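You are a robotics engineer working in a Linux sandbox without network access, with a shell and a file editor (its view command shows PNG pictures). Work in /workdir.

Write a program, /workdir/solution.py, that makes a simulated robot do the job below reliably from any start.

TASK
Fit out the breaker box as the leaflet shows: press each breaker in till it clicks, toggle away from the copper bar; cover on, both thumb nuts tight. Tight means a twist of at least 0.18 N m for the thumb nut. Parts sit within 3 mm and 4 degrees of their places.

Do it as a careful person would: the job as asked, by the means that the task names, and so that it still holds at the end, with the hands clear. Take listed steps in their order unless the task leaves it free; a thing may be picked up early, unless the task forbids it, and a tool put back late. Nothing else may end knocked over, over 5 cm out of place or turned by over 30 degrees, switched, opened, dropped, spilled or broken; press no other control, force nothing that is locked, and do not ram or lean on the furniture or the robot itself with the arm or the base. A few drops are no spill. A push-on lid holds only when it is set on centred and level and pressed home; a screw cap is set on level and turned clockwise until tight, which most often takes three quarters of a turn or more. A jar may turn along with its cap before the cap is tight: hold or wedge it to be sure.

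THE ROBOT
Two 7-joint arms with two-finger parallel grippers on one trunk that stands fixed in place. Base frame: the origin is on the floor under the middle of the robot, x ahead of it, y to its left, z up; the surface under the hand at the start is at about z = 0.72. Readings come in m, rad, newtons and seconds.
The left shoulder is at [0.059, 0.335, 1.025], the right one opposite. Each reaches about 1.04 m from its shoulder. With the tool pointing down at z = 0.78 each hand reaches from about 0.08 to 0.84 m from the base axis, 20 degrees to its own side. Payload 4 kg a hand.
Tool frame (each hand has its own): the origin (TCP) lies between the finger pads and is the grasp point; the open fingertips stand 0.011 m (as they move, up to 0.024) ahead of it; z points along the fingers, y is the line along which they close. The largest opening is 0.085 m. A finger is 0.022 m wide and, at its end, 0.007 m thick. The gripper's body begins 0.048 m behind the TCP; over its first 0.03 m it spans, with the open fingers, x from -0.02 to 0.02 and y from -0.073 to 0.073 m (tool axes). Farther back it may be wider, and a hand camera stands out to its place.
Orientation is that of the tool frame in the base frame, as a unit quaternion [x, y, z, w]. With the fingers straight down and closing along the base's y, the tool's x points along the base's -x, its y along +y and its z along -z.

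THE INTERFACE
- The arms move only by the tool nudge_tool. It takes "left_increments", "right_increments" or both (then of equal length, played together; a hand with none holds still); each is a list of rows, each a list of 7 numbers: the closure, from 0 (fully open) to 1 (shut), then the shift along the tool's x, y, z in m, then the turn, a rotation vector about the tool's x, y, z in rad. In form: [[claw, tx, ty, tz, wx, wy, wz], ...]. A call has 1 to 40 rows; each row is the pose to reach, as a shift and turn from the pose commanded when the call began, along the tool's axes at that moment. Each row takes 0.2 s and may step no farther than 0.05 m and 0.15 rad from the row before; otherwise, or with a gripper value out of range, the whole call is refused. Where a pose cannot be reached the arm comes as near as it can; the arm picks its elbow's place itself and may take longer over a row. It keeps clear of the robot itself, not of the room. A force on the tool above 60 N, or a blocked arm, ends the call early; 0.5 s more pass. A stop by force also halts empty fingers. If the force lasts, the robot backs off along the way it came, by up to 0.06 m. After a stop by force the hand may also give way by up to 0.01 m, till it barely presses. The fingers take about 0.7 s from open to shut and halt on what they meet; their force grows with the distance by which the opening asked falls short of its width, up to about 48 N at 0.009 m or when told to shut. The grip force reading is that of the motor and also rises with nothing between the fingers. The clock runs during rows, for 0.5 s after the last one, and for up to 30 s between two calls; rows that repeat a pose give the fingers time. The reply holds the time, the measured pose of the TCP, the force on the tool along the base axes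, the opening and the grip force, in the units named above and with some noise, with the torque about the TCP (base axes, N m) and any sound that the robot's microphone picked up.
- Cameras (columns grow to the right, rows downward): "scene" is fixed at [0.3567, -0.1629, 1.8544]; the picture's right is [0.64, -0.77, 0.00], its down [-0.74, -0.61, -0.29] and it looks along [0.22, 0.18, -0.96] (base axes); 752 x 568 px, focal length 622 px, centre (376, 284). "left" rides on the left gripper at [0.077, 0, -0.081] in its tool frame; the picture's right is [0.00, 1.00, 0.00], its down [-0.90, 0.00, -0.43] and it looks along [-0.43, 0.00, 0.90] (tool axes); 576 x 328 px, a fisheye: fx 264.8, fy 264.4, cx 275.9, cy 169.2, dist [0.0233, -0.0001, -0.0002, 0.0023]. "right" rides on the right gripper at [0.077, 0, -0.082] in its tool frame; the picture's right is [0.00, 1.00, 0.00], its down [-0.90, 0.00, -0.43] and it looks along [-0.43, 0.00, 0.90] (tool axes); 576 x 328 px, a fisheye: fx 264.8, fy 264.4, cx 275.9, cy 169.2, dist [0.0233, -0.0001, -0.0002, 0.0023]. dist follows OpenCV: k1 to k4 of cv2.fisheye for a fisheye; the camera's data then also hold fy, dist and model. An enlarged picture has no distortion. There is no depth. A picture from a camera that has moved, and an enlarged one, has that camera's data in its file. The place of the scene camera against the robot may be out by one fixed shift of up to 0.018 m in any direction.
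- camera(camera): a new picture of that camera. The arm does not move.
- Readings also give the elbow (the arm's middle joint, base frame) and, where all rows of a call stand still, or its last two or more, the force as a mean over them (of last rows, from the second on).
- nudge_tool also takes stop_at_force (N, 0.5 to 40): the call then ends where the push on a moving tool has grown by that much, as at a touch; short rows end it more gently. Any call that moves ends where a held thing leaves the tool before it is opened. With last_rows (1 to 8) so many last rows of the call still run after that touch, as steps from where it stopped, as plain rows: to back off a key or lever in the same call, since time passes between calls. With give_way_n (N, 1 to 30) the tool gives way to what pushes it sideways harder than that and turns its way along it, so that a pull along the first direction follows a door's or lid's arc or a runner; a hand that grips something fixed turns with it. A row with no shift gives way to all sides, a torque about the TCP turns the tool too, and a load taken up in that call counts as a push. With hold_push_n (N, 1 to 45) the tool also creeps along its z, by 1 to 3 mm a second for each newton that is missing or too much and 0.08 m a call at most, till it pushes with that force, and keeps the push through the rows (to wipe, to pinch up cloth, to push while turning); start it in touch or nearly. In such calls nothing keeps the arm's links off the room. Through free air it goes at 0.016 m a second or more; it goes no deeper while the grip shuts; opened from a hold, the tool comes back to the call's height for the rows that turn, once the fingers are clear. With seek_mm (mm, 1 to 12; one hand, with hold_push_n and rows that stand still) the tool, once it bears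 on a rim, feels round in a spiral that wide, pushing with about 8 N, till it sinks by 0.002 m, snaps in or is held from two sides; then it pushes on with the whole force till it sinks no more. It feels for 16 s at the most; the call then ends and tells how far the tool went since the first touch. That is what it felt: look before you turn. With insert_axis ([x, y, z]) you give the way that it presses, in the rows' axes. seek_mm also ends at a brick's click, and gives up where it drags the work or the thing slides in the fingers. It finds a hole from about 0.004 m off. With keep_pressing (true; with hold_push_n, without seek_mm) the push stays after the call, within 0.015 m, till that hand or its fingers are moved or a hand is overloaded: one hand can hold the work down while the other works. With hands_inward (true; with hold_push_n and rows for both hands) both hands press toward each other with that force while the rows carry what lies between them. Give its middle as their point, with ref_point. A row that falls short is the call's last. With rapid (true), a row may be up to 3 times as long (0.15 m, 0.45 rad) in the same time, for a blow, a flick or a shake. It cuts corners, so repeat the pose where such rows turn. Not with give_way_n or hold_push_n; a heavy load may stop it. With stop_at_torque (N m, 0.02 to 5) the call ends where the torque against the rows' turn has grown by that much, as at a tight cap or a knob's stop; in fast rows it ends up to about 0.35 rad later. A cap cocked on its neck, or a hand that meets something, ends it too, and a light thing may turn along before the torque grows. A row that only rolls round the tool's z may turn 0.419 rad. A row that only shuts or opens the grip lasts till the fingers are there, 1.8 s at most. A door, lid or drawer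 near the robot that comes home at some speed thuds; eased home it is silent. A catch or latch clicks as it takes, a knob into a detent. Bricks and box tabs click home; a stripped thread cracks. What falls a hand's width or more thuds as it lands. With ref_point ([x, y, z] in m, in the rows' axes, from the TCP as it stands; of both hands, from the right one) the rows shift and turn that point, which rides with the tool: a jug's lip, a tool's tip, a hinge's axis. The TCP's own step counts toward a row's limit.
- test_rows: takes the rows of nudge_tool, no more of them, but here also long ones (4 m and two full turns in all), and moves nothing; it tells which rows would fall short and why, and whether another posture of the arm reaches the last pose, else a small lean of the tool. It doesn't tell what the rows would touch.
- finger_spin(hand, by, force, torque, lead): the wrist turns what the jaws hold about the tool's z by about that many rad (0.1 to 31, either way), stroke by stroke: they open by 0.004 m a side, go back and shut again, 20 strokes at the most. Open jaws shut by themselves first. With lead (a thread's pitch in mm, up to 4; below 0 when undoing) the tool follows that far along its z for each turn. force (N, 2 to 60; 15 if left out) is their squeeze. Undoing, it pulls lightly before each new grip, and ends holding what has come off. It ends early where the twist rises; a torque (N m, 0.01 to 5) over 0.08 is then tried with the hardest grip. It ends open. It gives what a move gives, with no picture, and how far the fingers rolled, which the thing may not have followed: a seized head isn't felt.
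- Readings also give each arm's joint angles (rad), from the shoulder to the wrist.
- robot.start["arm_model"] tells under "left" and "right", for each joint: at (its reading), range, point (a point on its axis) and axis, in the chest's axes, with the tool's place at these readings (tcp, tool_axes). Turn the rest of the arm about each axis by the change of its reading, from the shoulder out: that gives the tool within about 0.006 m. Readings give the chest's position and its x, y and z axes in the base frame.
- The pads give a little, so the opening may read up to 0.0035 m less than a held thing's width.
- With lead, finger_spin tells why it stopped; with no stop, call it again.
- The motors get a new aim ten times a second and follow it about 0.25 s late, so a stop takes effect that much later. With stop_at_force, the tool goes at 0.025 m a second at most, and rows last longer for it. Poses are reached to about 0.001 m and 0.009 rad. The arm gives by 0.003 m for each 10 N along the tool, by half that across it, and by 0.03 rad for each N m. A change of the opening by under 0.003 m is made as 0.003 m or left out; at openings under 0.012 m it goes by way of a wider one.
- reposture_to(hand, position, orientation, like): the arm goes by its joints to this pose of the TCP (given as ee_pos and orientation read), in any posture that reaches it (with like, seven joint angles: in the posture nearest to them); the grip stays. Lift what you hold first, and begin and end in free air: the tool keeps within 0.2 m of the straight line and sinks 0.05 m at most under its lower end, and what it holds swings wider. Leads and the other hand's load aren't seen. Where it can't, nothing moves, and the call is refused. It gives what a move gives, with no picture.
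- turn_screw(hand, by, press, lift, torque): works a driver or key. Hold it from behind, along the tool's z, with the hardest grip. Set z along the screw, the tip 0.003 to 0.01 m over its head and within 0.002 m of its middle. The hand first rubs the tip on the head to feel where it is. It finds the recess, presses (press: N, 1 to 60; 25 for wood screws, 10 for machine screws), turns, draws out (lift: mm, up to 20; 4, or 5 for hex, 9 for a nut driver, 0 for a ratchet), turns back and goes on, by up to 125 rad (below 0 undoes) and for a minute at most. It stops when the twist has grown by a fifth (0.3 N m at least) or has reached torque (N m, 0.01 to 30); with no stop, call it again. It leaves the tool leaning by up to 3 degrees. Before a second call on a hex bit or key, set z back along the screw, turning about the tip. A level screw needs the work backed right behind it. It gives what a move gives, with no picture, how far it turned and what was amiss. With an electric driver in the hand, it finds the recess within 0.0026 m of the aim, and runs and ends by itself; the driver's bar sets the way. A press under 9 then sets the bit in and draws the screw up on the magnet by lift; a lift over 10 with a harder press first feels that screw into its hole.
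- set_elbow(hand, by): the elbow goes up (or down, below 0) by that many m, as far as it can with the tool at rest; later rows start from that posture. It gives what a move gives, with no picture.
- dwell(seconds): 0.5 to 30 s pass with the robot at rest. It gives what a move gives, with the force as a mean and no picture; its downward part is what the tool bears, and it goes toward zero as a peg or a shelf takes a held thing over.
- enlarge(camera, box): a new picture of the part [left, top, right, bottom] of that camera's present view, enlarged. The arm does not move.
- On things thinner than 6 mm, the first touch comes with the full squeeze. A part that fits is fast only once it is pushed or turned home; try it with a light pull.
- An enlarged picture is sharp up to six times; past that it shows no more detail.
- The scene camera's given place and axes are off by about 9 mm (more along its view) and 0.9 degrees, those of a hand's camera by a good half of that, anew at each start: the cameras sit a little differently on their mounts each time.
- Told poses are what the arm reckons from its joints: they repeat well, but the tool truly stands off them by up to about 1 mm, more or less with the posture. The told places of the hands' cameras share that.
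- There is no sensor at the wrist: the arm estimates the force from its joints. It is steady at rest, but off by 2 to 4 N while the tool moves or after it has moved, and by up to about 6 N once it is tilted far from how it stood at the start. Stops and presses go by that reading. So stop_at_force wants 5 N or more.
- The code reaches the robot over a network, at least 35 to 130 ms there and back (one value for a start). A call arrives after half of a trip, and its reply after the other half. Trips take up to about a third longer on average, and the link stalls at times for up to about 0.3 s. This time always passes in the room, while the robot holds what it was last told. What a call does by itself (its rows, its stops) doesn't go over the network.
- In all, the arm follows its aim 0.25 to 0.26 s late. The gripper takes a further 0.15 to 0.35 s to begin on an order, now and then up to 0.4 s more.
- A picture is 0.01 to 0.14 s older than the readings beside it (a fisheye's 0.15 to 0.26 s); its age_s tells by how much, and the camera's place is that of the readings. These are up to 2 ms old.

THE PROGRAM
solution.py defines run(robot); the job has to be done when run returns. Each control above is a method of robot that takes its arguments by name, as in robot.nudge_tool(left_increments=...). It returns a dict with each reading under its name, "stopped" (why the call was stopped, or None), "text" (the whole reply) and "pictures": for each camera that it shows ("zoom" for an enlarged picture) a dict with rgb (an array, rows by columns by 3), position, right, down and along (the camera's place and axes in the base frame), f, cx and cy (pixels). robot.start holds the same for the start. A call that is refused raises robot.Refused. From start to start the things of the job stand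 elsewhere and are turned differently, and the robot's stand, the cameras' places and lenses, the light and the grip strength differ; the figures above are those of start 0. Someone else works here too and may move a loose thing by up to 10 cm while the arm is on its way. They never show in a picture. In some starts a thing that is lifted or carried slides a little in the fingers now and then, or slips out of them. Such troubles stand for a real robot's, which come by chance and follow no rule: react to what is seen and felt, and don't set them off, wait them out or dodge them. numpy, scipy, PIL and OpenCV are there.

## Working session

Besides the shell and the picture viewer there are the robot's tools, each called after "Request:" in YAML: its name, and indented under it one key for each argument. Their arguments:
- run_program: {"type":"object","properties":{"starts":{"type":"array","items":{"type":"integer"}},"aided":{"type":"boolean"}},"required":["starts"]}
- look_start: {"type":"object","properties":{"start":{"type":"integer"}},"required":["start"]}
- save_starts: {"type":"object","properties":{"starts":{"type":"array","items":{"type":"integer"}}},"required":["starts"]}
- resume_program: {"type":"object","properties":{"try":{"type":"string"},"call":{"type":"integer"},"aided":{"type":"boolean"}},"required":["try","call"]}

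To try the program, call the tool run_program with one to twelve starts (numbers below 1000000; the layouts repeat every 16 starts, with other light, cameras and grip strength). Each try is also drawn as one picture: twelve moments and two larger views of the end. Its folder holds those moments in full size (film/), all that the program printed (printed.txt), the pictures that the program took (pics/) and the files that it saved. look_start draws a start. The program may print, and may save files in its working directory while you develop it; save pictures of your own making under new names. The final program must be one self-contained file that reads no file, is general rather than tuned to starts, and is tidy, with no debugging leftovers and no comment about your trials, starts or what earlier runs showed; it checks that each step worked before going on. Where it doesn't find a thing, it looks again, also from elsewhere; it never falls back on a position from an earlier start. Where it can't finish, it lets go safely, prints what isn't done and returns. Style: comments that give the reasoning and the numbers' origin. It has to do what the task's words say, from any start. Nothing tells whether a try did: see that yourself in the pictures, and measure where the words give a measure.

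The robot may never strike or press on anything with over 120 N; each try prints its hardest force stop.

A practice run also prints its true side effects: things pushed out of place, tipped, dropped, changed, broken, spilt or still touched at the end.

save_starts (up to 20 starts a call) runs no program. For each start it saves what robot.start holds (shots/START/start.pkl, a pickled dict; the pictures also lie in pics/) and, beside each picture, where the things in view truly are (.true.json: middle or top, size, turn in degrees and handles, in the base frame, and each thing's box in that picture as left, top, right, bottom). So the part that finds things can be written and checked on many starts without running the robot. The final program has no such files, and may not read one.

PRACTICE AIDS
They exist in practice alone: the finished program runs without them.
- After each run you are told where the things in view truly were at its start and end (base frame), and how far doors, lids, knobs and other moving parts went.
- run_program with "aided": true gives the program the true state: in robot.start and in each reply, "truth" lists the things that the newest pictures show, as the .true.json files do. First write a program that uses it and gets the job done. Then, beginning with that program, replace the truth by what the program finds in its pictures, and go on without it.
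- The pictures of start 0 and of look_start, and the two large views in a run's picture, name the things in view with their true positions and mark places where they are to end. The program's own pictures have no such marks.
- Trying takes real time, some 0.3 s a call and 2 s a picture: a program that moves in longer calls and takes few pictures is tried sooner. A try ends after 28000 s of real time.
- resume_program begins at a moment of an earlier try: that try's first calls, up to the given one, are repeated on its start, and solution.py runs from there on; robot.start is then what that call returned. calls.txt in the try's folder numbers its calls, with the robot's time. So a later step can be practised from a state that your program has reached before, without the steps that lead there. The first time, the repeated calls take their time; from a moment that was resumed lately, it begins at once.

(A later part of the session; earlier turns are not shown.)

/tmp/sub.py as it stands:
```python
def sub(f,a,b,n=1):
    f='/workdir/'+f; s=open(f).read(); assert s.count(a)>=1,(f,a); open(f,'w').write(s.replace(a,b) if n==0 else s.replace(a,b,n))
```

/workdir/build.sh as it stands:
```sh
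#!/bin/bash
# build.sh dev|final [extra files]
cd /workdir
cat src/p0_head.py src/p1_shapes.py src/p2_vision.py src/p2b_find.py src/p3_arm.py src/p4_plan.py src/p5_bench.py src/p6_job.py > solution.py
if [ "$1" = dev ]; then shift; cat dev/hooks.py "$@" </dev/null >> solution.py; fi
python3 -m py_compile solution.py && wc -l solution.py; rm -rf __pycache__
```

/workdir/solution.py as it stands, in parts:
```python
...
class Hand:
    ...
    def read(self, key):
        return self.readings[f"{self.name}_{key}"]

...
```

```bash
cd /workdir && sed -n 1,326p src/p5_bench.py
```

```text
# ---------------------------------------------------------------------------- the bench

# How far a thing may be off where it was last seen, and where it is taken to lie flat.
SLIGHT = [3 * MM] * 3 + [4 * DEG] * 3
FLAT = [3 * MM, 3 * MM, 1 * MM, 0.05 * DEG, 0.05 * DEG, 3 * DEG]
ON_STUD = [1.5 * MM, 1.5 * MM, 4 * MM, 0.05 * DEG, 0.05 * DEG, 0.05 * DEG]
SHOVED = [15 * MM, 15 * MM, 0.02 * MM, 0.01 * DEG, 0.01 * DEG, 10 * DEG]
FINE = (5, 4, 3, 2, 1.5, 1, 1)


class Bench:
    """What is known of the things on the table, and the moves and looks that keep it true."""

    def __init__(self, robot):
        readings = {key: value for key, value in robot.start.items() if key != "pictures"}
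        self.hands = [Hand(robot, name, readings) for name in ("left", "right")]
        self.table = 0.72                  # as told, till the box has been measured
        self.box = self.board = None
        self.fixed, self.loose = [], []
        self.fitted = 0                    # how many of the kit's parts have become one with the box
        self.overlooked = 0                # how many parts the last full search did not find
        self.doubt = 0                     # how often the latest trouble has come before
        self.chance = np.random.default_rng(0)

    def doubted(self, costs):
        """When a trouble repeats itself, chance gets a say, so that another way is tried."""
        return costs + self.chance.uniform(0, 0.6 * self.doubt, np.shape(costs))

    def note(self, fitted):
        """Takes so many of the kit's parts to be in their places."""
        self.fitted, rest = fitted, KIT[len(ROW):fitted]
        self.box.shape = box_shape([kind.slots for kind in ROW[:fitted]],
                                   COVER_KIND in rest, (-1, 1)[:rest.count(NUT_KIND)])

    def things(self, but=None):
        return [thing for thing in self.fixed + self.loose if thing is not but]

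    def screens(self, but=None):
        """The things that may hide another."""
        held = [hand.load for hand in self.hands if hand.load]
        return [thing for thing in self.things() + held if thing not in (but, self.board)]

    def terrain(self, but=None):
        return Terrain(self.things(but), self.table)

    # ------------------------------------------------------------------ moving

    @staticmethod
    def berth(hand):
        """Where a hand waits, out of the other's way."""
        return shift(0.41, 0.49 * hand.side, 1.02) @ turn(z=hand.side * np.pi / 2) @ FINGERS_DOWN

    def travel(self, hand, target):
        for other in self.hands:
            if other is not hand and gap(other.tool, self.berth(other))[0] > 0.03:
                self.move(other, self.berth(other))
        self.move(hand, target)

    def move(self, hand, target):
        """Takes a hand over everything to a pose in free air."""
        joints = np.array(hand.read("joint angles"))
        if joints[1] < -0.2 or joints[5] < 0:          # shoulder or wrist bent the other way than planned
            self.unwind(hand)
        for attempt in range(3):
            way = self.way(hand, target)
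            if way is not None:
                if way[0, 2, 3] > hand.commanded[2, 3] + 8 * MM:
                    hand.play([way[0]])    # a call of its own, so that the corner isn't cut
                reply = hand.play([*way[1:], target], settle=1, stride=0.035 if hand.load else 0.045)
                self.mind_load(hand, reply)
                if not reply["stopped"] and not hand.is_at(target):
                    hand.commanded = hand.tool
                    hand.play([target], settle=1)
                if hand.is_at(target):
                    return
            if attempt < 2:
                self.unwind(hand)
        raise Trouble(f"the {hand.name} hand does not get to {target[:3, 3].round(2)}")

    def way(self, hand, target):
        if hand.is_at(target, 15 * MM, 10 * DEG):
            return np.array([hand.commanded, target])
        terrain, points = self.terrain(), hand_points(round(hand.read("grip_width") / MM), OPEN / MM)
        if hand.load:
            points = np.vstack([points, apply(hand.hold, hand.load.shape.skin)])
        ways = (lifted(way, terrain, points) for way in ways_to(hand, target))
        return next((way for way in ways if can_follow(hand, way)), None)

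    def unwind(self, hand):
        """Takes a hand up, and the arm by its joints to an easy posture over the near side of the table.

        That is done in steps of 0.25 rad, as a wide swing of the tool may be refused.
        """
        hand.commanded = hand.tool
        hand.play([shift(z=max(self.table + 0.24 - hand.tool[2, 3], 0)) @ hand.tool])
        now = np.array(hand.read("joint angles"))
        easy = hand.kinematics.solve([pose((0.52, 0.3 * hand.side, 1.03), self.berth(hand)[:3, :3])])[0][0]
        postures = np.linspace(now, easy, int(np.abs(easy - now).max() / 0.25) + 2)[1:]
        for joints, tool in zip(postures, hand.kinematics.forward(postures)[0]):
            with suppress(Trouble):        # the next step may be granted all the same
                hand.call("reposture_to", hand=hand.name, like=joints.tolist(),
                          position=np.maximum(tool[:3, 3], (-1, -1, self.table + 0.22)).tolist(),
                          orientation=Rotation.from_matrix(tool[:3, :3]).as_quat().tolist())
        hand.commanded = hand.tool
        self.mind_load(hand, hand.readings)

    def mind_load(self, hand, reply):
        """Keeps the held thing's pose up to date, and notices when the fingers have lost their grip."""
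        thing = hand.load
        if thing:
            thing.pose = hand.tool @ hand.hold
            if ("left the tool" in (reply["stopped"] or "")
                    or hand.read("grip_width") < (hand.grasp.width - 6) * MM):
                if hand.set_opening(0) < 2 * MM:
                    hand.load = None
                raise Trouble(f"the {thing.kind.name} slipped in the {hand.name} hand", thing.middle)

    # ------------------------------------------------------------------ looking

    def look_at(self, point, distance, radius=1.0, hands=None, earlier=(), slant=0.0):
        """Takes a picture of a point from a pose that is easy to get to.

        The line of sight slants from the upright by about the given angle, and differs
        from those of the earlier views. The point lies 10 degrees over the camera's axis,
        well clear of the fingers.
        """
        sight, terrain, options = np.array([0, -np.sin(10 * DEG), np.cos(10 * DEG)]), self.terrain(), []
        for hand in hands or [hand for hand in self.hands if not hand.load]:
            back = shift(*-apply(hand.lens, distance * sight))
            tools = np.array([shift(*point) @ turn(z=yaw) @ FINGERS_DOWN @ turn(roll * DEG, pitch * DEG) @ back
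                              for yaw in np.arange(12) * 30 * DEG
                              for roll, pitch in product((-25, -12, 0, 12, 25), (-15, 0, 15))])
            lines = (tools @ hand.lens)[:, :3, :3] @ sight
            costs = hand.kinematics.solve(tools)[1] + 4 * np.abs(np.arccos(-lines[:, 2].clip(-1, 1)) - slant)
            costs += [2 * length + 0.4 * angle for length, angle in (gap(hand.commanded, tool) for tool in tools)]
            for view in earlier:
                costs += 6 * ramp(lines @ unit(point - view.camera[:3, 3]), np.cos(35 * DEG), 1)
            costs[terrain.headroom(tools, hand_points(OPEN / MM))[-1] < 15 * MM] = np.inf
            costs = self.doubted(costs)
            options.append((costs.min(), hand, tools[costs.argmin()]))
        cost, hand, tool = min(options, key=lambda option: option[0])
        if not np.isfinite(cost):
            return []
        hand.opening = OPEN
        self.travel(hand, tool)
        return [hand.look(point, radius)]

    def find_box(self):
        """Finds the box, and sets both cameras right by it."""
        for hand in self.hands:
            if hand.read("grip_width") < OPEN - 1 * MM:
                hand.set_opening(OPEN)
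            views, trials = [hand.look()], []
            for x, y in product((-6 * MM, 0, 6 * MM), repeat=2):
                hand.mount = shift(x, y)
                trials.append((calibrate(hand, views, None, (6, 6, 4, 2, 1, 1), [1] * 6)[1], hand.mount))
            hand.mount = max(trials, key=lambda trial: trial[0])[1]
        views = [hand.first_view for hand in self.hands]
        for y in (None, 0.0, 0.25, -0.25, 0.45, -0.45):
            if y is not None:
                views = self.look_at(np.array([0.58, y, self.table]), 0.36)
            found = find(BOX_KIND, views, (0.6, 0), (0.3, 0.6), self.table + 12 * MM) if views else []
            if found:
                break
        else:
            raise Trouble("the box is nowhere to be seen")
        self.box = found[0]
        self.fixed = [self.box]
        self.box.pose[2, 3] = np.mean([self.tune_camera(hand) for hand in self.hands[::-1]])
        self.table = self.box.pose[2, 3] - 12 * MM

    def tune_camera(self, hand):
        """Looks at the box with the hand turned three ways, for the camera's mount and colour cast.

        Gives the height of the box's base.
        """
        for _ in range(3):
            views = []
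            for yaw in hand.side * np.array([0, 80, 150]) * DEG:
                # Drawn toward the hand's own side, the nearest of these poses that it reaches.
                centre = turn(z=yaw)[:3, 0] * -0.02 + self.box.middle * [1, 1, 0] + [0, 0, self.table + 0.24]
                tools = [shift(*centre + back * np.array([-1, 0.6 * hand.side, 0])) @ turn(z=yaw) @ FINGERS_DOWN
                         for back in np.arange(0, 0.16, 0.02)]
                reached = np.flatnonzero(np.isfinite(hand.kinematics.solve(tools)[1]))
                if len(reached):
                    self.travel(hand, tools[reached[0]])
                    views.append(hand.look())
            mount = hand.mount
            found = find(BOX_KIND, views[-1:], self.box.middle, (0.14, 0.14), self.box.pose[2, 3])
            start = levelled((found or [self.box])[0].pose)
            place, support = calibrate(hand, views, start, (6, 5, 3, 2, 1.5, 1.5, 1.5),
                                       [0.01, 0.01, 0.01, 1e-5, 1e-5, 0.05])
            self.box.pose = place
            if min(fit(BOX, place, [view], FLAT, (1.5,))[1] for view in views) > 0.6:
                break
            hand.mount = mount             # the views disagree: the box may have been moved between them
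        else:
            raise Trouble(f"the {hand.name} camera's pictures of the box don't agree")
        # The box's tabs are a neutral grey.
        tabs = apply(place, lattice((-142, -120, 120, 142), (-9, 9), (BOX_TOP,)))
        grey = np.median(np.vstack([view.sample(view.rgb, view.project(tabs))[view.shows(tabs)]
                                    for view in views]), axis=0)
        hand.balance = np.float32(grey.mean() / grey)
        return place[2, 3]

    def sweep(self, again=0):
        """Pictures of the whole board and the table round it; with again, of all the table and from other sides."""
        frame, views = (self.board or self.box).pose, []
        for along in np.arange(0.45, -0.5, -0.13) * (1 if self.hands[1].tool[1, 3] > -0.3 else -1):
            for across in ((0.03,), (-0.33, -0.12, 0.14), (0.14, -0.1, -0.3))[again]:
                point = apply(frame, (along, across, 0))
                hand = self.hands[int(point[1] < 0)]
                views += self.look_at(point, 0.33 - 0.03 * again, hands=[hand], slant=15 * DEG * (again > 1))
        return views

    def find_fixtures(self, views):
        """The leaflet, and the board in front of it.

        The board's edges, wood on wood, rate as little as 0.3, so it is only looked for
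        close to where the box and the leaflet put it.
        """
        def best(shape, guess, steps):
            fits = (fit(shape, guess @ shift(x, y), views, [0.02, 0.02, 1e-4, 1e-4, 1e-4, 0.03],
                        (18, 10, 5, 3, 2), self.screens()) for x, y in product(steps * 0.03, repeat=2))
            return Thing(None, max(fits, key=lambda pair: pair[1] - 2 * gap(guess, pair[0])[0])[0], shape)

        leaflet = best(LEAFLET, self.box.pose @ shift(0.04, 0.214, -12 * MM), np.arange(-3, 4))
        self.board = best(BOARD, leaflet.pose @ shift(y=-0.169), np.arange(-1, 2))
        self.fixed += [self.board, leaflet, Thing(None, self.board.pose, WALL)]

    def missing(self, *kinds):
        """How many parts of these kinds, or of any, are still to go in and not known."""
        known = [thing.kind for thing in self.loose + [hand.load for hand in self.hands if hand.load]]
        return sum(KIT[self.fitted:].count(kind) - known.count(kind) for kind in kinds or set(KIT))

    def look_round(self, point, distance, radius=1.0, count=2, earlier=()):
        """The earlier pictures, and more of a point from other sides."""
        views = list(earlier)
        for _ in range(count):
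            views += self.look_at(point, distance, radius, earlier=views, slant=20 * DEG * bool(views))
        return views

    def take_stock(self, near=None):
        """Makes sure that every part is known: looks round a point, then into the box, then over all the table."""
        if near is not None:
            point = np.r_[near[:2], self.table + 0.02]
            views = self.look_round(point, 0.3)
            self.update(views)
            for point, count in ((point, 1), (self.box.middle, 3)):
                if self.missing() > self.overlooked:
                    views = self.look_round(point, 0.27, count=count, earlier=views)
                    self.update(views, fallen=True)
        for again in range(3):
            if self.missing() <= self.overlooked:
                return
            views = self.sweep(again)
            if self.board is None:
                self.find_fixtures(views)
            self.update(views, fallen=again == 2)
        self.overlooked = self.missing()

    def update(self, views, fallen=False):
        """Checks the known things against the views, and looks in them for those missing.

        With fallen, those are also looked for aslant, on other parts, on the box and in it.
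        """
        if not views:
            return
        self.check_box(views)
        for thing in list(self.loose):
            if self.in_sight(thing, views) and not self.confirm(thing, views):
                self.loose.remove(thing)
        eyes, top = np.array([view.camera[:2, 3] for view in views]), apply(self.board.pose, TABLE_TOP)[:, :2]
        low, high = np.clip([eyes.min(axis=0) - 0.3, eyes.max(axis=0) + 0.3], top.min(axis=0), top.max(axis=0))
        for kind in dict.fromkeys(KIT):
            for search in self.searches(kind, views, (low + high) / 2, (high - low) / 2)[:None if fallen else 1]:
                for thing in search() if self.missing(kind) else ():
                    if self.missing(kind):
                        self.admit(thing, views)

    def searches(self, kind, views, centre, extent):
        """Ways to look for a kind of part: at rest on the table or the board, then wherever it may have fallen."""
        def at(height, ways):
            places = guesses(kind, views, centre, extent, self.table + height * MM, self.screens(), ways)
            patience = kind.tries * (3 if ways is kind.leans else 1)
            return sift(kind, places, views, self.screens(), self.missing(kind), patience)

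        def at_seat():
            place = self.box.pose @ SEATS[self.fitted] @ shift(z=3 * MM)
            return sift(kind, place[None], views, self.screens(), 1, 1) if KIT[self.fitted] is kind else []

        def anyhow():
            known = [thing.pose for thing in self.loose if thing.kind is kind]
            known += [self.box.pose @ seat for other, seat in zip(KIT[:self.fitted], SEATS) if other is kind]
            places = tumbled_guesses(kind, views, centre, extent, self.table, self.things(), self.screens(), known)
            return sift(kind, places, views, self.screens(), self.missing(kind), 250, 14)

        def on_head():
            for spot in stray_spots(kind.on_head.paints[0][0], views, centre, extent, self.table, self.screens()):
                if self.missing(kind):
                    found = find(kind.on_head, views, spot, (45 * MM, 45 * MM), self.table + 6 * MM, self.screens())
                    yield from (Thing(kind, thing.pose) for thing in found)

        if kind is COVER_KIND:             # too flat to lie any way; it may lie on the box or lean on it
            return [partial(at, 20, kind.rests), at_seat, partial(at, 95, kind.rests),
                    partial(at, 6, kind.leans), partial(at, 75, kind.leans)]
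        return [partial(at, 7, kind.rests), at_seat, *[on_head] * (kind in ROW), anyhow]

    def admit(self, thing, views):
        """Adds a thing to the known ones, if two pictures bear it out.

        What a single one shows may be something else, farther along its line of sight.
        """
        views = best_views(views, thing, self.screens())
        self.loose.append(thing)
        if len(views) < 2:
            views += self.look_round(thing.middle, 0.27, thing.shape.radius + 60 * MM)
        if len(views) < 2 or not self.confirm(thing, views):
            self.loose.remove(thing)

    def in_sight(self, thing, views):
        corners = apply(thing.pose, thing.shape.corners)
        return any(view.shows(corners, self.screens(thing)).mean() > 0.7 for view in views)
```

```bash
cd /workdir && cat /tmp/sub.py && python3 - <<'E'
exec(open('/tmp/sub.py').read())
sub('src/p5_bench.py',"With fallen, those are also looked for aslant, on other parts, on the box and in it.","With fallen, those are also looked for on their heads, aslant, on other parts, on the box and in it.")
E
./build.sh final && awk 'length>120' solution.py | head; python3 -m pyflakes solution.py 2>&1 | head; grep -n -i -E "debug|start [0-9]|trial|todo|open\(|pickle|truth" solution.py | head
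```

```text
def sub(f,a,b,n=1):
    f='/workdir/'+f; s=open(f).read(); assert s.count(a)>=1,(f,a); open(f,'w').write(s.replace(a,b) if n==0 else s.replace(a,b,n))
2202 solution.py
python3.13: No module named pyflakes
1389:            views, trials = [hand.look()], []
1392:                trials.append((calibrate(hand, views, None, (6, 6, 4, 2, 1, 1), [1] * 6)[1], hand.mount))
1393:            hand.mount = max(trials, key=lambda trial: trial[0])[1]
```

```bash
cd /workdir && cat src/p6_job.py | sed -n 1,330p
```

```text
# ---------------------------------------------------------------------------- handling

class Handler(Bench):
    """Picks things up, turns them round by way of the table, and sets them down."""

    def __init__(self, robot):
        super().__init__(robot)
        self.failed = {}                   # grasps that went wrong, by thing

    def free_spots(self, kind):
        """Spots on the bare table in front of the board, the nearest to the robot's middle first."""
        terrain = self.terrain()
        along, across = kind.shape.radius + 10 * MM, min(kind.shape.radius + 10 * MM, 85 * MM)
        around = block(np.linspace(-along, along, 25), np.linspace(-across, across, 15), (0,))
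        frames = [self.board.pose @ shift(x, -0.255) for x in np.arange(-7, 8) * 0.06]
        return sorted((frame[:3, 3] for frame in frames
                       if terrain.heights[terrain.cells(apply(frame, around))].max() < self.table + 1 * MM),
                      key=lambda spot: abs(spot[1]))[:6:2]

    def resting_places(self, kind):
        """Poses at those spots: upright, or on one of its other faces, from which it can be stood up."""
        yaws = heading(self.board.pose) + np.arange(0, 360, 180 if kind is COVER_KIND else 45) * DEG
        rests = kind.rests[:3] if kind is NUT_KIND else kind.rests
        return np.array([shift(spot[0], spot[1], self.table) @ turn(z=yaw)
                         @ shift(*-apply(rest, kind.shape.middle)[:2]) @ rest
                         for spot, rest, yaw in product(self.free_spots(kind), rests, yaws)]).reshape(-1, 4, 4)

    def fetch(self, kind, seat, lift):
        """Gets a part into a hand, held as it goes in, and that high over its seat in the box."""
        for _ in range(12):
            goal = self.box.pose @ seat
            plan = Plan(self.hands, self.terrain(), kind, goal, self.resting_places(kind))
            hand = self.pick_best(plan, kind)
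            for _ in range(4):
                if hand is None or not self.held_right(hand, goal):
                    break
                self.travel(hand, shift(z=lift) @ goal @ inverse(hand.hold))
                self.aim(hand)
                before, goal = goal, self.box.pose @ seat
                if self.held_right(hand, goal) and gap(before, goal)[0] < 8 * MM:
                    return hand
            if hand:
                self.set_aside(hand, plan.places[1:], plan.value[1:])
        raise Trouble(f"the {kind.name} would not be held the right way")

    def pick_best(self, plan, kind):
        """Picks up the part of a kind that is easiest to get to the plan's goal, and gives the hand.

        Where there is no grasp for it, it is only worked free.
        """
        things = [thing for thing in self.loose if thing.kind is kind]
        if not things:
            self.overlooked = 0
            raise Trouble(f"no {kind.name} is to be seen")
        # A grasp that leads nowhere is the last resort: the part is then put down as it hangs.
        onward = np.minimum(plan.onward, 25)
        # One that has fallen on the box or into it is in the way there, and goes first.
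        thing = min(list(filter(self.is_over_box, things)) or things,
                    key=lambda thing: self.pick_costs(thing, GRASPS[kind], onward).min())
        means = [lambda: self.try_grasps(thing, GRASPS[kind], onward),
                 lambda: kind in ROW and self.try_grasps(thing, odd_grasps(kind.shape)),
                 lambda: self.drag_clear(plan, thing)]
        first = len(self.failed.get(thing, ())) // 2 % len(means)      # each means gets two tries in turn
        if not any(attempt() for attempt in means[first:] + means[:first]):
            self.make_room(thing)
        return next((hand for hand in self.hands if hand.load is thing), None)

    def is_over_box(self, thing):
        return np.all(np.abs(apply(inverse(self.box.pose), thing.middle)[:2]) < BOX.bounds[1, :2])

    def pick_costs(self, thing, grasps, onward):
        """What each hand and grasp costs. Of the poses that look alike, the thing is given the best."""
        place, yaws = thing.pose, [0]
        if thing.kind is COVER_KIND:
            yaws = [np.pi * (place[:3, 0] @ self.box.pose[:3, 0] < 0)]
        if thing.kind is NUT_KIND:         # at its resting places, its x points up
            on_face = abs(place[2, 2]) > 0.98
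            yaws = np.arange(12) * 30 * DEG if on_face else [np.arctan2(place[2, 1], place[2, 0])]
        places = np.array([place @ turn(z=yaw) for yaw in yaws])
        costs = cost_table(self.hands, grasps, self.terrain(thing), places) + np.expand_dims(onward, -1)
        best = costs.min(axis=(0, 1)).argmin()
        thing.pose, costs = places[best], self.doubted(costs[:, :, best])
        for hand, failed in self.failed.get(thing, ()):
            alike = [within(failed.tool, grasp.tool, 15 * MM, 25 * DEG) for grasp in grasps]
            costs[self.hands.index(hand), alike] += 3
        return costs

    def try_grasps(self, thing, grasps, onward=0):
        """Goes for a thing with the best of these grasps. Tells whether any is within reach."""
        costs = self.pick_costs(thing, grasps, onward)
        h, g = np.unravel_index(costs.argmin(), costs.shape)
        if np.isfinite(costs[h, g]) and self.grip(self.hands[h], thing, grasps[g]):
            self.take_up(self.hands[h])
        return np.isfinite(costs[h, g])

    def drag_ways(self, plan, thing, terrain):
        """Ways to slide a thing to where it can be taken, as lists of shifts, the best first."""
        rays, ways = [turn(z=heading(self.box.pose) + angle)[:3, 0] for angle in np.arange(12) * 30 * DEG], []
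        for ray, length in product(rays, (0.03, 0.06, 0.1, 0.15, 0.21)):
            # It may first have to come 2 cm off a wall.
            bent = [np.linspace(0, length, 7)[:, None] * ray + bend for bend in (0, *0.02 * np.array(rays[::3]))]
            rooms = [terrain.headroom([shift(*step) @ thing.pose for step in way], thing.shape.skin) for way in bent]
            crowding = [np.mean(room < -2 * MM) if room[0].min() > -2 * MM else np.inf for room in rooms]
            if np.isfinite(min(crowding)):
                ways.append((10 * min(crowding) + 10 * length, bent[np.argmin(crowding)]))
        rated = []
        for cost, way in ways:             # it swivels under the fingers by up to 40 degrees
            ends = np.array([moved(thing.pose, np.r_[way[-1], 0, 0, yaw * DEG], thing.shape.middle)
                             for yaw in (0, 30, -30)])
            costs = cost_table(self.hands, GRASPS[thing.kind], terrain, ends) + plan.onward[:, :, None]
            costs = costs.min(axis=(0, 1))
            if np.isfinite(costs[0]):
                rated.append((self.doubted(cost + np.minimum(costs, 25).mean()), way))
        return [way for _, way in sorted(rated, key=lambda pair: pair[0])]

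    def drag_clear(self, plan, thing):
        """Slides a thing out of a corner that the open fingers don't get into. Tells whether there is a way.

        The shut fingers press on its top, and may lean any way for that.
        """
        terrain, own = self.terrain(thing), Terrain([thing], self.table)
        centre = apply(thing.pose, thing.shape.skin).mean(axis=0)
        top, tools = np.r_[centre[:2], own.heights[own.cells(centre)]], []
        for lean, toward, yaw in product((10, 25, 40), *[np.arange(12) * 30 * DEG] * 2):
            tool = turn(z=toward) @ turn(y=lean * DEG) @ turn(z=yaw) @ FINGERS_DOWN
            tips = apply(tool, gripper_shape(0).corners)
            tools.append(shift(*top - tips[tips[:, 2] < tips[:, 2].min() + 1 * MM].mean(axis=0)) @ tool)
        for way in self.drag_ways(plan, thing, terrain)[:8] if top[2] > centre[2] else ():
            costs = self.doubted(np.max([grasp_costs(self.hands, terrain, shift(*step) @ tools, hand_points(0))
                                         for step in (np.zeros(3), *way[::2])], axis=0))
            if np.isfinite(costs.min()):
                h, k = np.unravel_index(costs.argmin(), costs.shape)
                if self.come_over(self.hands[h], thing, tools[k], 0):
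                    self.drag(self.hands[h], thing, tools[k], way)
                return True
        return False

    def drag(self, hand, thing, tool, way):
        """The pads cling better than the board: under 9 N from above, a breaker slides with 2."""
        hand.play([shift(z=15 * MM) @ tool @ ENTRY, shift(z=15 * MM) @ tool], stride=0.015)
        hand.feel(shift(z=-6 * MM) @ tool, 6, 9 * MM)
        if hand.is_at(tool, 5 * MM):
            press = dict(hold_push_n=9, insert_axis=(-tool[2, :3]).tolist())
            hand.play([hand.commanded], settle=5, **press)
            hand.play([shift(*step) @ hand.commanded for step in way], stride=0.008, **press)
        hand.commanded = hand.tool
        hand.play([hand.commanded @ ENTRY, HOVER @ hand.commanded @ ENTRY], stride=0.02)
        self.loose.remove(thing)
        self.take_stock(thing.middle + (hand.tool - HOVER @ tool @ ENTRY)[:3, 3])

    def make_room(self, blocked):
        """Sets aside the nearest neighbour that can be taken, of those that come within 4 cm."""
        def distance(thing):
            return thing.shape.depths(apply(inverse(thing.pose) @ blocked.pose, blocked.shape.skin)).min()

        for thing in sorted(self.loose, key=distance):
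            if thing is not blocked and distance(thing) < 0.04:
                places, grasps = self.resting_places(thing.kind), GRASPS[thing.kind]
                onward = cost_table(self.hands, grasps, self.terrain(), places).min(axis=2, initial=np.inf)
                if self.try_grasps(thing, grasps, onward):
                    for hand in self.hands:
                        if hand.load:
                            self.set_aside(hand, places, 0)
                    return
        self.loose.remove(blocked)         # it may not be what it seemed, and is looked for anew
        raise Trouble(f"no hand gets at the {blocked.kind.name}", blocked.middle)

    def come_over(self, hand, thing, tool, opening):
        """Brings a hand over a pose at a thing. Tells whether a last look shows that where the plan had it."""
        planned, hand.opening = thing.pose, opening
        self.travel(hand, HOVER @ tool @ ENTRY)
        if not self.confirm(thing, [hand.look(thing.middle, thing.shape.radius + 25 * MM)]):
            # It may just show badly from there.
            if not self.confirm(thing, self.look_round(thing.middle, 0.25, thing.shape.radius + 40 * MM)):
                self.loose.remove(thing)
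                self.take_stock(thing.middle)
                return False
            hand.opening = opening
            self.travel(hand, HOVER @ tool @ ENTRY)
        hand.commanded = hand.tool
        if thing.kind is NUT_KIND:         # any turn about its axis looks the same
            thing.pose = thing.pose @ turn(z=heading(inverse(thing.pose) @ planned))
        return within(planned, thing.pose, 5 * MM, 6 * DEG)

    def grip(self, hand, thing, grasp):
        """Shuts the fingers on a thing, unless it turns out to lie elsewhere."""
        failed = self.failed.setdefault(thing, [])
        failed.append((hand, grasp))       # till it has worked
        if not self.come_over(hand, thing, thing.pose @ grasp.tool, OPEN):
            failed.pop()
            return False
        tool, hand.opening = thing.pose @ grasp.tool, grasp.opening * MM
        hand.play([shift(z=30 * MM) @ tool @ ENTRY], settle=3)
        if not hand.feel(tool @ ENTRY, 8)["stopped"]:
            hand.commanded = hand.tool     # so that what the arm has missed by so far is made up
            hand.feel(tool, 8)
        if not hand.is_at(tool):
            hand.play([tool @ ENTRY])
            raise Trouble(f"the fingers met something on their way to the {thing.kind.name}", thing.middle)
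        width = hand.set_opening(0)
        if abs(width - grasp.width * MM) > 4 * MM:
            hand.set_opening(grasp.opening * MM)
            hand.play([tool @ ENTRY])
            raise Trouble(f"the grip on the {thing.kind.name} is {width / MM:.0f} mm wide", thing.middle)
        del self.failed[thing]
        self.loose.remove(thing)
        hand.load, hand.hold, hand.grasp = thing, inverse(grasp.tool), grasp
        return True

    def take_up(self, hand):
        """Lifts what has just been gripped. From under a tab of the box it first comes out the way that rubs least."""
        def rub(step):
            depth = -min(self.box.shape.depths(both + share * step).min() for share in (0.33, 0.67, 1))
            return max(depth, 0) + 0.03 * np.linalg.norm(step[:2])

        thing, into_box = hand.load, inverse(self.box.pose)
        skin, height = apply(into_box @ thing.pose, thing.shape.skin), 35 * MM
        both = np.vstack([skin[::2], apply(into_box @ hand.commanded, gripper_shape(round(hand.grasp.width)).skin)])
        if self.is_over_box(thing):
            height = max(height, (STUD_TOP + 5) * MM - skin[:, 2].min())
        if UNDER_TABS.depths(skin).min() < 0:
            steps = [apply(turn(z=angle), (length, 0, rise)) * MM
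                     for length, rise, angle in product((6, 12, 18, 26, 36), (2, 8, 16, 26), np.arange(12) * 30 * DEG)]
            steps = [step for step in steps if UNDER_TABS.depths(skin + step).min() > 0]
            step = min(steps, key=rub, default=np.zeros(3))
            self.mind_load(hand, hand.feel(shift(*self.box.pose[:3, :3] @ step) @ hand.commanded, 12))
            height -= step[2]
        self.lift(hand, height)
        self.check_hold(hand)

    def grasp_in_box(self, kind, place):
        """The handiest hand and grasp for a part that is in its place, where the fingers have room."""
        grasps = [grasp for grasp in GRASPS[kind] if grasp.final]
        tools = np.array([place @ grasp.tool for grasp in grasps])
        costs = self.doubted(grasp_costs(self.hands, None, tools, None, free=True)
                             + [[np.dot((2, 0.2), gap(hand.tool, tool)) for tool in tools] for hand in self.hands])
        h, g = np.unravel_index(costs.argmin(), costs.shape)
        return self.hands[h], grasps[g]

    def lift(self, hand, height):
        """Goes straight up. What turns out to be caught is let go rather than torn at."""
        target = shift(z=height) @ hand.commanded
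        self.mind_load(hand, hand.play([target], settle=1, stop_at_force=20))
        if hand.load and hand.tool[2, 3] < target[2, 3] - 8 * MM:
            thing = hand.load
            self.let_go(hand)
            raise Trouble(f"the {thing.kind.name} is caught on something", thing.middle)

    def check_hold(self, hand, view=None):
        """Measures how the held thing sits in the fingers; it may have slid or swung between the pads.

        Tells whether the picture showed that.
        """
        thing = hand.load
        view = view or hand.look(apply(hand.tool @ hand.hold, thing.shape.middle), thing.shape.radius + 20 * MM)
        leeway = [4 * MM, 0.3 * MM, 4 * MM, (3 if thing.kind is COVER_KIND else 0.4) * DEG, 8 * DEG, 0.4 * DEG]
        pads, others = shift(z=fingertip(hand.grasp.width * MM) - 8 * MM), self.screens(thing)
        due = len(view.visible_edges(thing.shape, view.tool @ inverse(hand.grasp.tool), others))
        best, hold = 0.45, None            # a white breaker that mirrors the wood rates only 0.55
        for slide in sorted(product((0, -11, 11, -24, 24, -42, 42), (0, -6, 6, -12, 12), (0, 6, -6, 12)),
                            key=np.linalg.norm):
            angle, x, z = slide
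            guess = view.tool @ pads @ shift(x * MM, 0, z * MM) @ turn(y=angle * DEG) @ inverse(pads) @ hand.hold
            place, support = fit(thing.shape, guess, [view], leeway, (4, 3, 2, 1, 0.7, 0.7), others, view.tool[:3, :3])
            # A pose that shows few edges is easily borne out, and the longer a slide, the rarer.
            support *= min(len(view.visible_edges(thing.shape, place, others)) / max(due, 1), 1) ** 0.5
            support -= 0.003 * np.linalg.norm(slide)
            if support > best:
                best, hold = support, inverse(view.tool) @ place
            if best > (0.8 if any(slide) else 0.7):
                break
        if hold is not None:
            hand.hold, thing.pose = hold, view.tool @ hold
        return hold is not None

    def held_right(self, hand, goal):
        """Whether the hand holds its load as it has to go in, and reaches the goal with it."""
        slide = to_vector(hand.hold @ hand.grasp.tool)
        # The pads take 21 mm of a cover's handle, 13 of a breaker's nose and 9 of a nut.
        sideways, down, lean = {COVER_KIND: (12, 10, 10), NUT_KIND: (2, 3.5, 4)}.get(hand.load.kind, (2.5, 6, 4))
        tool = goal @ inverse(hand.hold)
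        return (hand.grasp.final
                and abs(slide[0]) < sideways * MM and slide[2] < down * MM and abs(slide[4]) < lean * DEG
                and np.isfinite(hand.kinematics.solve([tool, HOVER @ tool], any_roll=True)[1]).all())

    def set_aside(self, hand, places, values):
        """Sets the held thing down at the best of the places, and lets go."""
        thing, terrain, points = hand.load, self.terrain(), hand_points(hand.grasp.width, hand.grasp.opening)
        values = self.doubted(values + np.zeros(len(places)))
        for _ in range(4):
            hold = hand.hold
            costs = values + grasp_costs([hand], terrain, places @ inverse(hold), points)[0]
            if not np.isfinite(costs.min(initial=np.inf)):
                return self.put_down(hand)
            place = places[costs.argmin()]
            self.travel(hand, shift(z=25 * MM) @ place @ inverse(hold))
            self.check_hold(hand)
            if gap(hold, hand.hold)[1] < 3 * DEG:
                break
        hand.commanded = hand.tool
        height = self.lower(hand, shift(z=-1.5 * MM) @ place)
        self.let_go(hand)
        thing.pose = place
        self.loose.append(thing)
        if height > 10 * MM:
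            raise Trouble(f"the {thing.kind.name} touched down too early", thing.middle)

    def put_down(self, hand):
        """Lowers whatever the fingers hold onto the table just as it hangs, and looks how it has come to lie.

        It is turned about the upright by chance, so that other grasps come within reach.
        """
        thing, tilt = hand.load, pose(rotation=hand.tool[:3, :3])
        tools = [shift(spot[0], spot[1], self.table + 0.13) @ turn(z=yaw * 45 * DEG) @ tilt
                 for spot, yaw in product(self.free_spots(thing.kind), self.chance.permutation(8))]
        reached = [tool for tool in tools if np.isfinite(hand.kinematics.solve([tool, shift(z=-0.1) @ tool])[1]).all()]
        if reached:
            self.travel(hand, reached[0])
        room = self.terrain().headroom([hand.commanded], hand_points(hand.grasp.width, hand.grasp.opening))[0, 0]
        hand.feel(shift(z=2 * MM - room) @ hand.commanded, 6)
        where = hand.tool[:3, 3]
        self.let_go(hand)
        self.take_stock(where)

    def let_go(self, hand):
        hand.set_opening(hand.grasp.opening * MM)
        hand.load, hand.commanded = None, hand.tool
        entry = hand.commanded @ ENTRY
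```

```bash
cd /workdir && cat src/p6_job.py | sed -n 331,580p
```

```text
        hand.play([entry, entry, HOVER @ entry], stride=0.02)

    def free_hands(self):
        """Takes both hands up from the work, and sets down what they hold."""
        for hand in self.hands:
            hand.commanded = hand.tool
            if hand.load and abs(hand.read("grip_width") / MM - hand.grasp.width) > 5:
                hand.grasp = Grasp((0, 0, 0), (0, 0, -1), (0, 1, 0), round(hand.read("grip_width") / MM), 0.0)
            if hand.tool[2, 3] < self.table + 0.19:
                self.lift(hand, self.table + 0.2 - hand.tool[2, 3])
            if hand.load and self.check_hold(hand):
                self.set_aside(hand, self.resting_places(hand.load.kind), 0)
            elif hand.load:
                self.put_down(hand)

    def aim(self, hand):
        """Measures the held part and the box in one picture, so that the arm's own errors drop out."""
        view = hand.look()
        hand.commanded = view.tool
        if not self.check_hold(hand, view):
            raise Trouble(f"the {hand.load.kind.name} does not sit in the fingers as it should")
        if not self.check_box([view]):
            raise Trouble("the box is not where it was", self.box.middle)

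    def lower(self, hand, place, force=6):
        """Moves the held part to a pose till it touches, and tells how high over that it ended."""
        self.mind_load(hand, hand.feel(place @ inverse(hand.hold), force, 4.5 * MM))
        return hand.load.pose[2, 3] - place[2, 3]

    @staticmethod
    def is_fast(hand):
        """Eases off, and tries the held part with a light pull.

        4 mm of the arm's give make 10 N at most, which leaves the box standing.
        """
        hand.play([hand.commanded], settle=7, hold_push_n=1)
        hand.commanded = start = hand.tool
        hand.play([shift(z=4 * MM) @ start], settle=3)
        rise = hand.tool[2, 3] - start[2, 3]
        if rise < 1.8 * MM:
            hand.play([start], settle=2)
        return rise < 1.8 * MM


# ---------------------------------------------------------------------------- the job

class Job(Handler):
    """The steps of the leaflet."""

    def __init__(self, robot):
        super().__init__(robot)
        self.steps = [("finding the box", self.find_box), ("finding the parts", self.take_stock),
                      *((f"the {kind.name} in place {k + 1}", partial(self.fit_breaker, kind, SEATS[k]))
                        for k, kind in enumerate(ROW)),
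                      ("the cover", partial(self.put_cover_on, SEATS[-3])),
                      ("the left thumb nut", partial(self.fit_nut, len(KIT) - 2)),
                      ("the right thumb nut", partial(self.fit_nut, len(KIT) - 1))]

    def insist(self, step):
        """Does a step; after trouble it frees the hands, looks again and starts over."""
        texts, where, self.doubt = [], None, 0
        while len(texts) < 14:
            try:
                if texts and self.board:
                    self.free_hands()
                    self.take_stock(where)
                step()
                return True
            except (Trouble, ValueError) as trouble:           # the latter: a fit with nothing to go by
                print(f"Trouble: {trouble}.")
                where, self.doubt = getattr(trouble, "where", None), texts.count(str(trouble))
                texts.append(str(trouble))
        return False

    def finish(self):
        """Lets go of everything and takes the hands away from the work."""
        for action in (self.free_hands, self.free_hands,
                       *(partial(self.move, hand, self.berth(hand)) for hand in self.hands)):
            try:
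                action()
            except Trouble as trouble:
                print(f"Trouble: {trouble}.")

    def fit_breaker(self, kind, seat):
        hand = self.grip_in_slot(kind, seat) or self.bring_to_slot(kind, seat)
        for push in (14, 22, 30, 38, 45):  # a push fit takes up to 45 N
            if not hand.clicked:
                hand.play([hand.commanded], settle=7, hold_push_n=push)
        if not hand.clicked:               # the arm gives 3 mm for 10 N, so this makes it 53 N
            hand.play([shift(z=-2.5 * MM) @ hand.commanded], settle=3)
        hand.play([hand.commanded], settle=9, hold_push_n=2)
        if not hand.clicked and not self.is_fast(hand):
            raise Trouble(f"the {kind.name} did not click in", self.box.middle)
        self.note(self.fitted + 1)
        self.let_go(hand)

    def grip_in_slot(self, kind, seat):
        """Grips a breaker that has dropped into its slot. It may have clicked, so it isn't lifted. Gives the hand."""
        for thing in list(self.loose):
            if thing.kind is kind and within(self.box.pose @ seat, thing.pose, 5 * MM, 4 * DEG):
                hand, grasp = self.grasp_in_box(kind, thing.pose)
                hand.clicked = False
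                if not self.grip(hand, thing, grasp):
                    raise Trouble(f"the {kind.name} is not in its slot after all", thing.middle)
                return hand

    def bring_to_slot(self, kind, seat):
        """Fetches a breaker and lowers it onto its clip. Gives the hand."""
        hand = self.fetch(kind, seat, 85 * MM)
        hand.clicked = False
        # It comes down 2.5 mm clear of its neighbour, to just over the 5.5 mm high dividers.
        clear = shift(2.5 * MM * bool(self.fitted))
        if self.lower(hand, self.box.pose @ seat @ clear @ shift(z=16 * MM), 8) > 3 * MM:
            raise Trouble(f"the {kind.name} met something over its slot", self.box.middle)
        for aside in (0, 1.2, -1.2):
            self.aim(hand)
            goal = self.box.pose @ seat @ shift(aside * MM)
            if not self.held_right(hand, goal):
                raise Trouble(f"the {kind.name} has slid in the fingers")
            self.lower(hand, shift(z=10 * MM) @ goal, 10)
            # In its slot it meets the clip 2 mm over its seat; on a divider it stands 7 mm over.
            if self.lower(hand, shift(z=-1 * MM) @ goal) < 5 * MM:
                return hand
            self.lower(hand, shift(z=16 * MM) @ goal @ clear, 20)
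        raise Trouble(f"the {kind.name} does not go down into its slot", self.box.middle)

    def put_cover_on(self, seat):
        self.check_box(self.look_at(self.box.middle, 0.28))
        hand = self.fetch(COVER_KIND, seat, 32 * MM)
        # Its holes leave the studs 1.5 mm all round. On a stud or a breaker it stands 11 mm high.
        for x, y in ((0, 0), (0, 1.5), (0, -1.5), (1.5, 0), (-1.5, 0)):
            self.lower(hand, self.box.pose @ seat @ shift(x * MM, y * MM, 16 * MM), 10)
            if self.lower(hand, self.box.pose @ seat @ shift(x * MM, y * MM, -1.5 * MM)) < 4.5 * MM:
                break
            self.lower(hand, self.box.pose @ seat @ shift(z=25 * MM), 20)
            self.aim(hand)
        else:
            raise Trouble("the cover does not go down over the studs", self.box.middle)
        cover = hand.load
        self.let_go(hand)
        self.loose.append(cover)
        for look in (lambda: [hand.look()], lambda: self.look_round(self.box.middle, 0.28)):
            views = look()
            self.check_box(views)
            if self.confirm(cover, views) and within(self.box.pose @ seat, cover.pose, 4 * MM, 1.5 * DEG):
                self.loose.remove(cover)
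                return self.note(self.fitted + 1)
        raise Trouble("the cover does not lie flat on the box", self.box.middle)

    def fit_nut(self, number):
        seat = SEATS[number]
        if self.fitted == number:
            self.start_nut(seat)
            self.note(self.fitted + 1)
        self.tighten(self.find_on_stud(seat))
        if (inverse(self.box.pose @ seat) @ self.find_on_stud(seat))[2, 3] > 2.5 * MM:
            raise Trouble("the thumb nut is not down on the cover")

    def start_nut(self, seat):
        """Sets a nut on a stud and turns it till the thread has taken it."""
        top = seat @ shift(z=(STUD_TOP - NUT_SEAT) * MM)
        for nut in self.loose:             # one that was lost on the stud may be fast on it
            place = inverse(self.box.pose @ top) @ nut.pose
            if nut.kind is NUT_KIND and np.linalg.norm(place[:2, 3]) < 3 * MM and place[2, 2] > 0.98:
                return self.loose.remove(nut)
        hand = self.fetch(NUT_KIND, top, 25 * MM)
        back = self.wind_back(hand, top)
        # The thread takes a nut that is up to 2.5 mm off the stud's axis.
        for x, y in ((0, 0), (2, 0), (-2, 0), (0, 2), (0, -2)):
            self.lower(hand, self.box.pose @ top @ shift(z=18 * MM) @ back, 20)
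            self.aim(hand)
            goal = self.box.pose @ top @ shift(x * MM, y * MM) @ back
            if not self.held_right(hand, goal):
                raise Trouble("the thumb nut has slid in the fingers")
            self.lower(hand, shift(z=5 * MM) @ goal, 10)
            self.lower(hand, shift(z=-6 * MM) @ goal)
            hand.play([hand.commanded], settle=5, hold_push_n=6)
            nut = hand.commanded @ hand.hold
            turning = [nut @ turn(z=-angle) @ inverse(hand.hold) for angle in np.linspace(0, 2, 16)]
            self.mind_load(hand, hand.play(turning, hold_push_n=6))
            if self.is_fast(hand):
                return self.let_go(hand)
            self.lift(hand, 12 * MM)
        raise Trouble("the thumb nut does not take the thread", hand.load.middle)

    def wind_back(self, hand, top):
        """Turns the held nut over its stud till the last joint has 2 rad to go clockwise. Gives that turn.

        Where there is a choice, the camera is brought to the outer side, from which it sees the box.
        """
        def stance(yaw):
            return self.box.pose @ top @ shift(z=25 * MM) @ turn(z=yaw) @ inverse(hand.hold)

        roll = hand.kinematics.sense * hand.read("joint angles")[6]
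        yaws = roll - np.linspace(0.4 - JOINT_HIGH[6], JOINT_HIGH[6] - 2.3, 13)
        outward = self.box.pose[:3, :3] @ unit(top[:3, 3])
        yaw = max(yaws, key=lambda yaw: stance(yaw)[:3, 0] @ outward - 0.1 * abs(yaw))
        self.mind_load(hand, hand.play([stance(angle) for angle in np.linspace(0, yaw, 8)], settle=1))
        return turn(z=yaw)

    def find_on_stud(self, seat):
        """The pose of a nut that was put on its stud, as seen from two sides."""
        views = self.look_round(apply(self.box.pose @ seat, NUT.middle), 0.2, 0.12)
        self.check_box(views)
        value, place = max((merit(NUT_KIND, self.box.pose @ seat @ shift(z=height * MM), views, ON_STUD, FINE, ())
                            for height in (0, THREAD / 2, THREAD)), key=lambda pair: pair[0])
        if value > SURE:
            return place
        if self.doubt:                     # not there at a second look either
            self.note(self.fitted - 1)
        raise Trouble("the thumb nut is not on its stud", place[:3, 3])

    def tighten(self, nut):
        """Runs the nut at a pose down its thread, and tightens it."""
        hand, grasp = self.grasp_in_box(NUT_KIND, nut)
        hand.grasp, hand.opening = grasp, grasp.opening * MM
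        # With the tips 9 mm over the hub's end, the fingers turn over the breakers' noses.
        tool = nut @ shift(z=1.5 * MM) @ grasp.tool
        self.travel(hand, shift(z=35 * MM) @ tool)
        view = hand.look(apply(nut, NUT.middle), 40 * MM)
        value, seen = merit(NUT_KIND, nut, [view], FLAT, FINE, ())
        hand.commanded, tool = view.tool, shift(*(seen - nut)[:2, 3]) @ tool
        if value > SURE:
            hand.play([shift(z=20 * MM) @ tool], settle=2)
            hand.commanded = hand.tool
            hand.feel(tool, 8)
        if not hand.is_at(tool):
            raise Trouble("the fingers do not get round the thumb nut")
        # 0.18 N m are asked for, and the wrist's reckoning is good to 0.1. The pads of a weak grip may
        # slip before 0.3; where that keeps happening, a smaller margin has to do.
        torque = max(0.3 - 0.04 * self.doubt, 0.22)
        for _ in range(6):
            reply = hand.call("finger_spin", hand=hand.name, by=31, lead=1.0, torque=torque)
            tight = "torque" in (reply["stopped"] or "") and reply["fingers rolled"] < 1.5
            if tight:                      # one more pull, for good measure
                hand.call("finger_spin", hand=hand.name, by=1.5, lead=1.0, torque=0.4)
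            if tight or "nothing" in (reply["stopped"] or ""):
                break
        hand.commanded, hand.opening = hand.tool, hand.read("grip_width")
        self.let_go(hand)
        if not tight:
            raise Trouble("the thumb nut does not get tight")


def run(robot):
    job = Job(robot)
    while job.steps and job.insist(job.steps[0][1]):
        job.steps.pop(0)
    job.finish()
    print("Not done: " + ", ".join(name for name, _ in job.steps) if job.steps else "Done.")
```

```bash
cd /workdir && cp solution.py /tmp/final_046.py && rm -rf /tmp/src_046 && cp -r src /tmp/src_046 && for r in runs/03* runs/04[0-4]*; do rm -rf $r/pics; done; du -sh runs
```

```text
5.4G	runs
```

Request:
run_program:
  starts: [910003]

```text
start 910003: the program ran to its end; ended at 1662 s after 611 calls; force stops 1, the hardest at 65 N; side effects: none; picture: runs/046_start910003/film.png
truly, at the start (base frame, m): breaker cover middle [0.595, -0.31, 0.753], turned -90.0 degrees; double breaker middle [0.759, 0.465, 0.757], turned 125.0 degrees; ground-fault breaker middle [0.632, 0.477, 0.743], turned 90.0 degrees; single breaker middle [0.525, 0.24, 0.744], turned -39.0 degrees; single breaker middle [0.698, 0.289, 0.744], turned -141.0 degrees; ground-fault breaker middle [0.66, 0.228, 0.744], turned -89.0 degrees; single breaker middle [0.551, 0.369, 0.744], turned -58.0 degrees; single breaker middle [0.658, 0.386, 0.744], turned -88.0 degrees; thumb nut middle [0.758, -0.385, 0.74], turned 0.0 degrees; thumb nut middle [0.816, -0.351, 0.733], turned -86.0 degrees; breaker box middle [0.595, 0.03, 0.771], turned -90.0 degrees; breaker box kit board middle [0.64, -0.01, 0.73], turned -90.0 degrees
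truly, at the end (base frame, m): breaker cover middle [0.567, -0.053, 0.811], turned -87.0 degrees; double breaker middle [0.564, 0.024, 0.782], turned -87.0 degrees; ground-fault breaker middle [0.565, -0.014, 0.782], turned -87.0 degrees; single breaker middle [0.571, -0.141, 0.782], turned -87.0 degrees; single breaker middle [0.566, -0.04, 0.782], turned -87.0 degrees; ground-fault breaker middle [0.568, -0.09, 0.782], turned -88.0 degrees; single breaker middle [0.567, -0.065, 0.782], turned -88.0 degrees; single breaker middle [0.57, -0.116, 0.782], turned -87.0 degrees; thumb nut middle [0.561, 0.077, 0.809], turned 46.0 degrees; thumb nut middle [0.572, -0.181, 0.809], turned -135.0 degrees
Trouble: the double breaker slipped in the left hand.
Trouble: the single breaker has slid in the fingers.
Trouble: the single breaker slipped in the left hand.
Trouble: the single breaker slipped in the left hand.
Trouble: the single breaker slipped in the right hand.
Trouble: the thumb nut slipped in the right hand.
Trouble: the grip on the thumb nut is 0 mm wide.
Done.
```

```bash
cd /workdir && ls runs/046_start910003 && grep -n -i -E "force|stop" runs/046_start910003/calls.txt | head -5; head -5 runs/046_start910003/calls.txt | cut -c1-300; cat runs/046_start910003/printed.txt; ls runs | tail -20; cat tools/brief.sh
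```

```text
calls.txt
film
film.png
pics
printed.txt
solution.py
1 0.1 s enlarge
2 0.2 s enlarge
3 5.3 s nudge_tool
4 8.1 s nudge_tool
5 8.2 s enlarge
Trouble: the double breaker slipped in the left hand.
Trouble: the single breaker has slid in the fingers.
Trouble: the single breaker slipped in the left hand.
Trouble: the single breaker slipped in the left hand.
Trouble: the single breaker slipped in the right hand.
Trouble: the thumb nut slipped in the right hand.
Trouble: the grip on the thumb nut is 0 mm wide.
Done.
041_start80
041_start81
041_start82
041_start83
042_start500004
042_start500005
042_start500006
042_start500007
042_start730008
042_start730010
042_start730013
042_start730014
042_start910000
042_start910001
042_start910002
042_start910003
043_start67
044_start67
045_start67
046_start910003
#!/bin/bash
# brief.sh RUN [pattern] : the main events of a run
grep -E "${2:-PICK|TROUBLE|STOCK |UNWIND|FAST|ON STUD|Error|PUT_DOWN|DRAG|MAKE_ROOM|END}" /workdir/runs/$1/log.txt | grep -v TAKE_STOCK | cut -c1-${3:-150} | sed 's/  */ /g'
```

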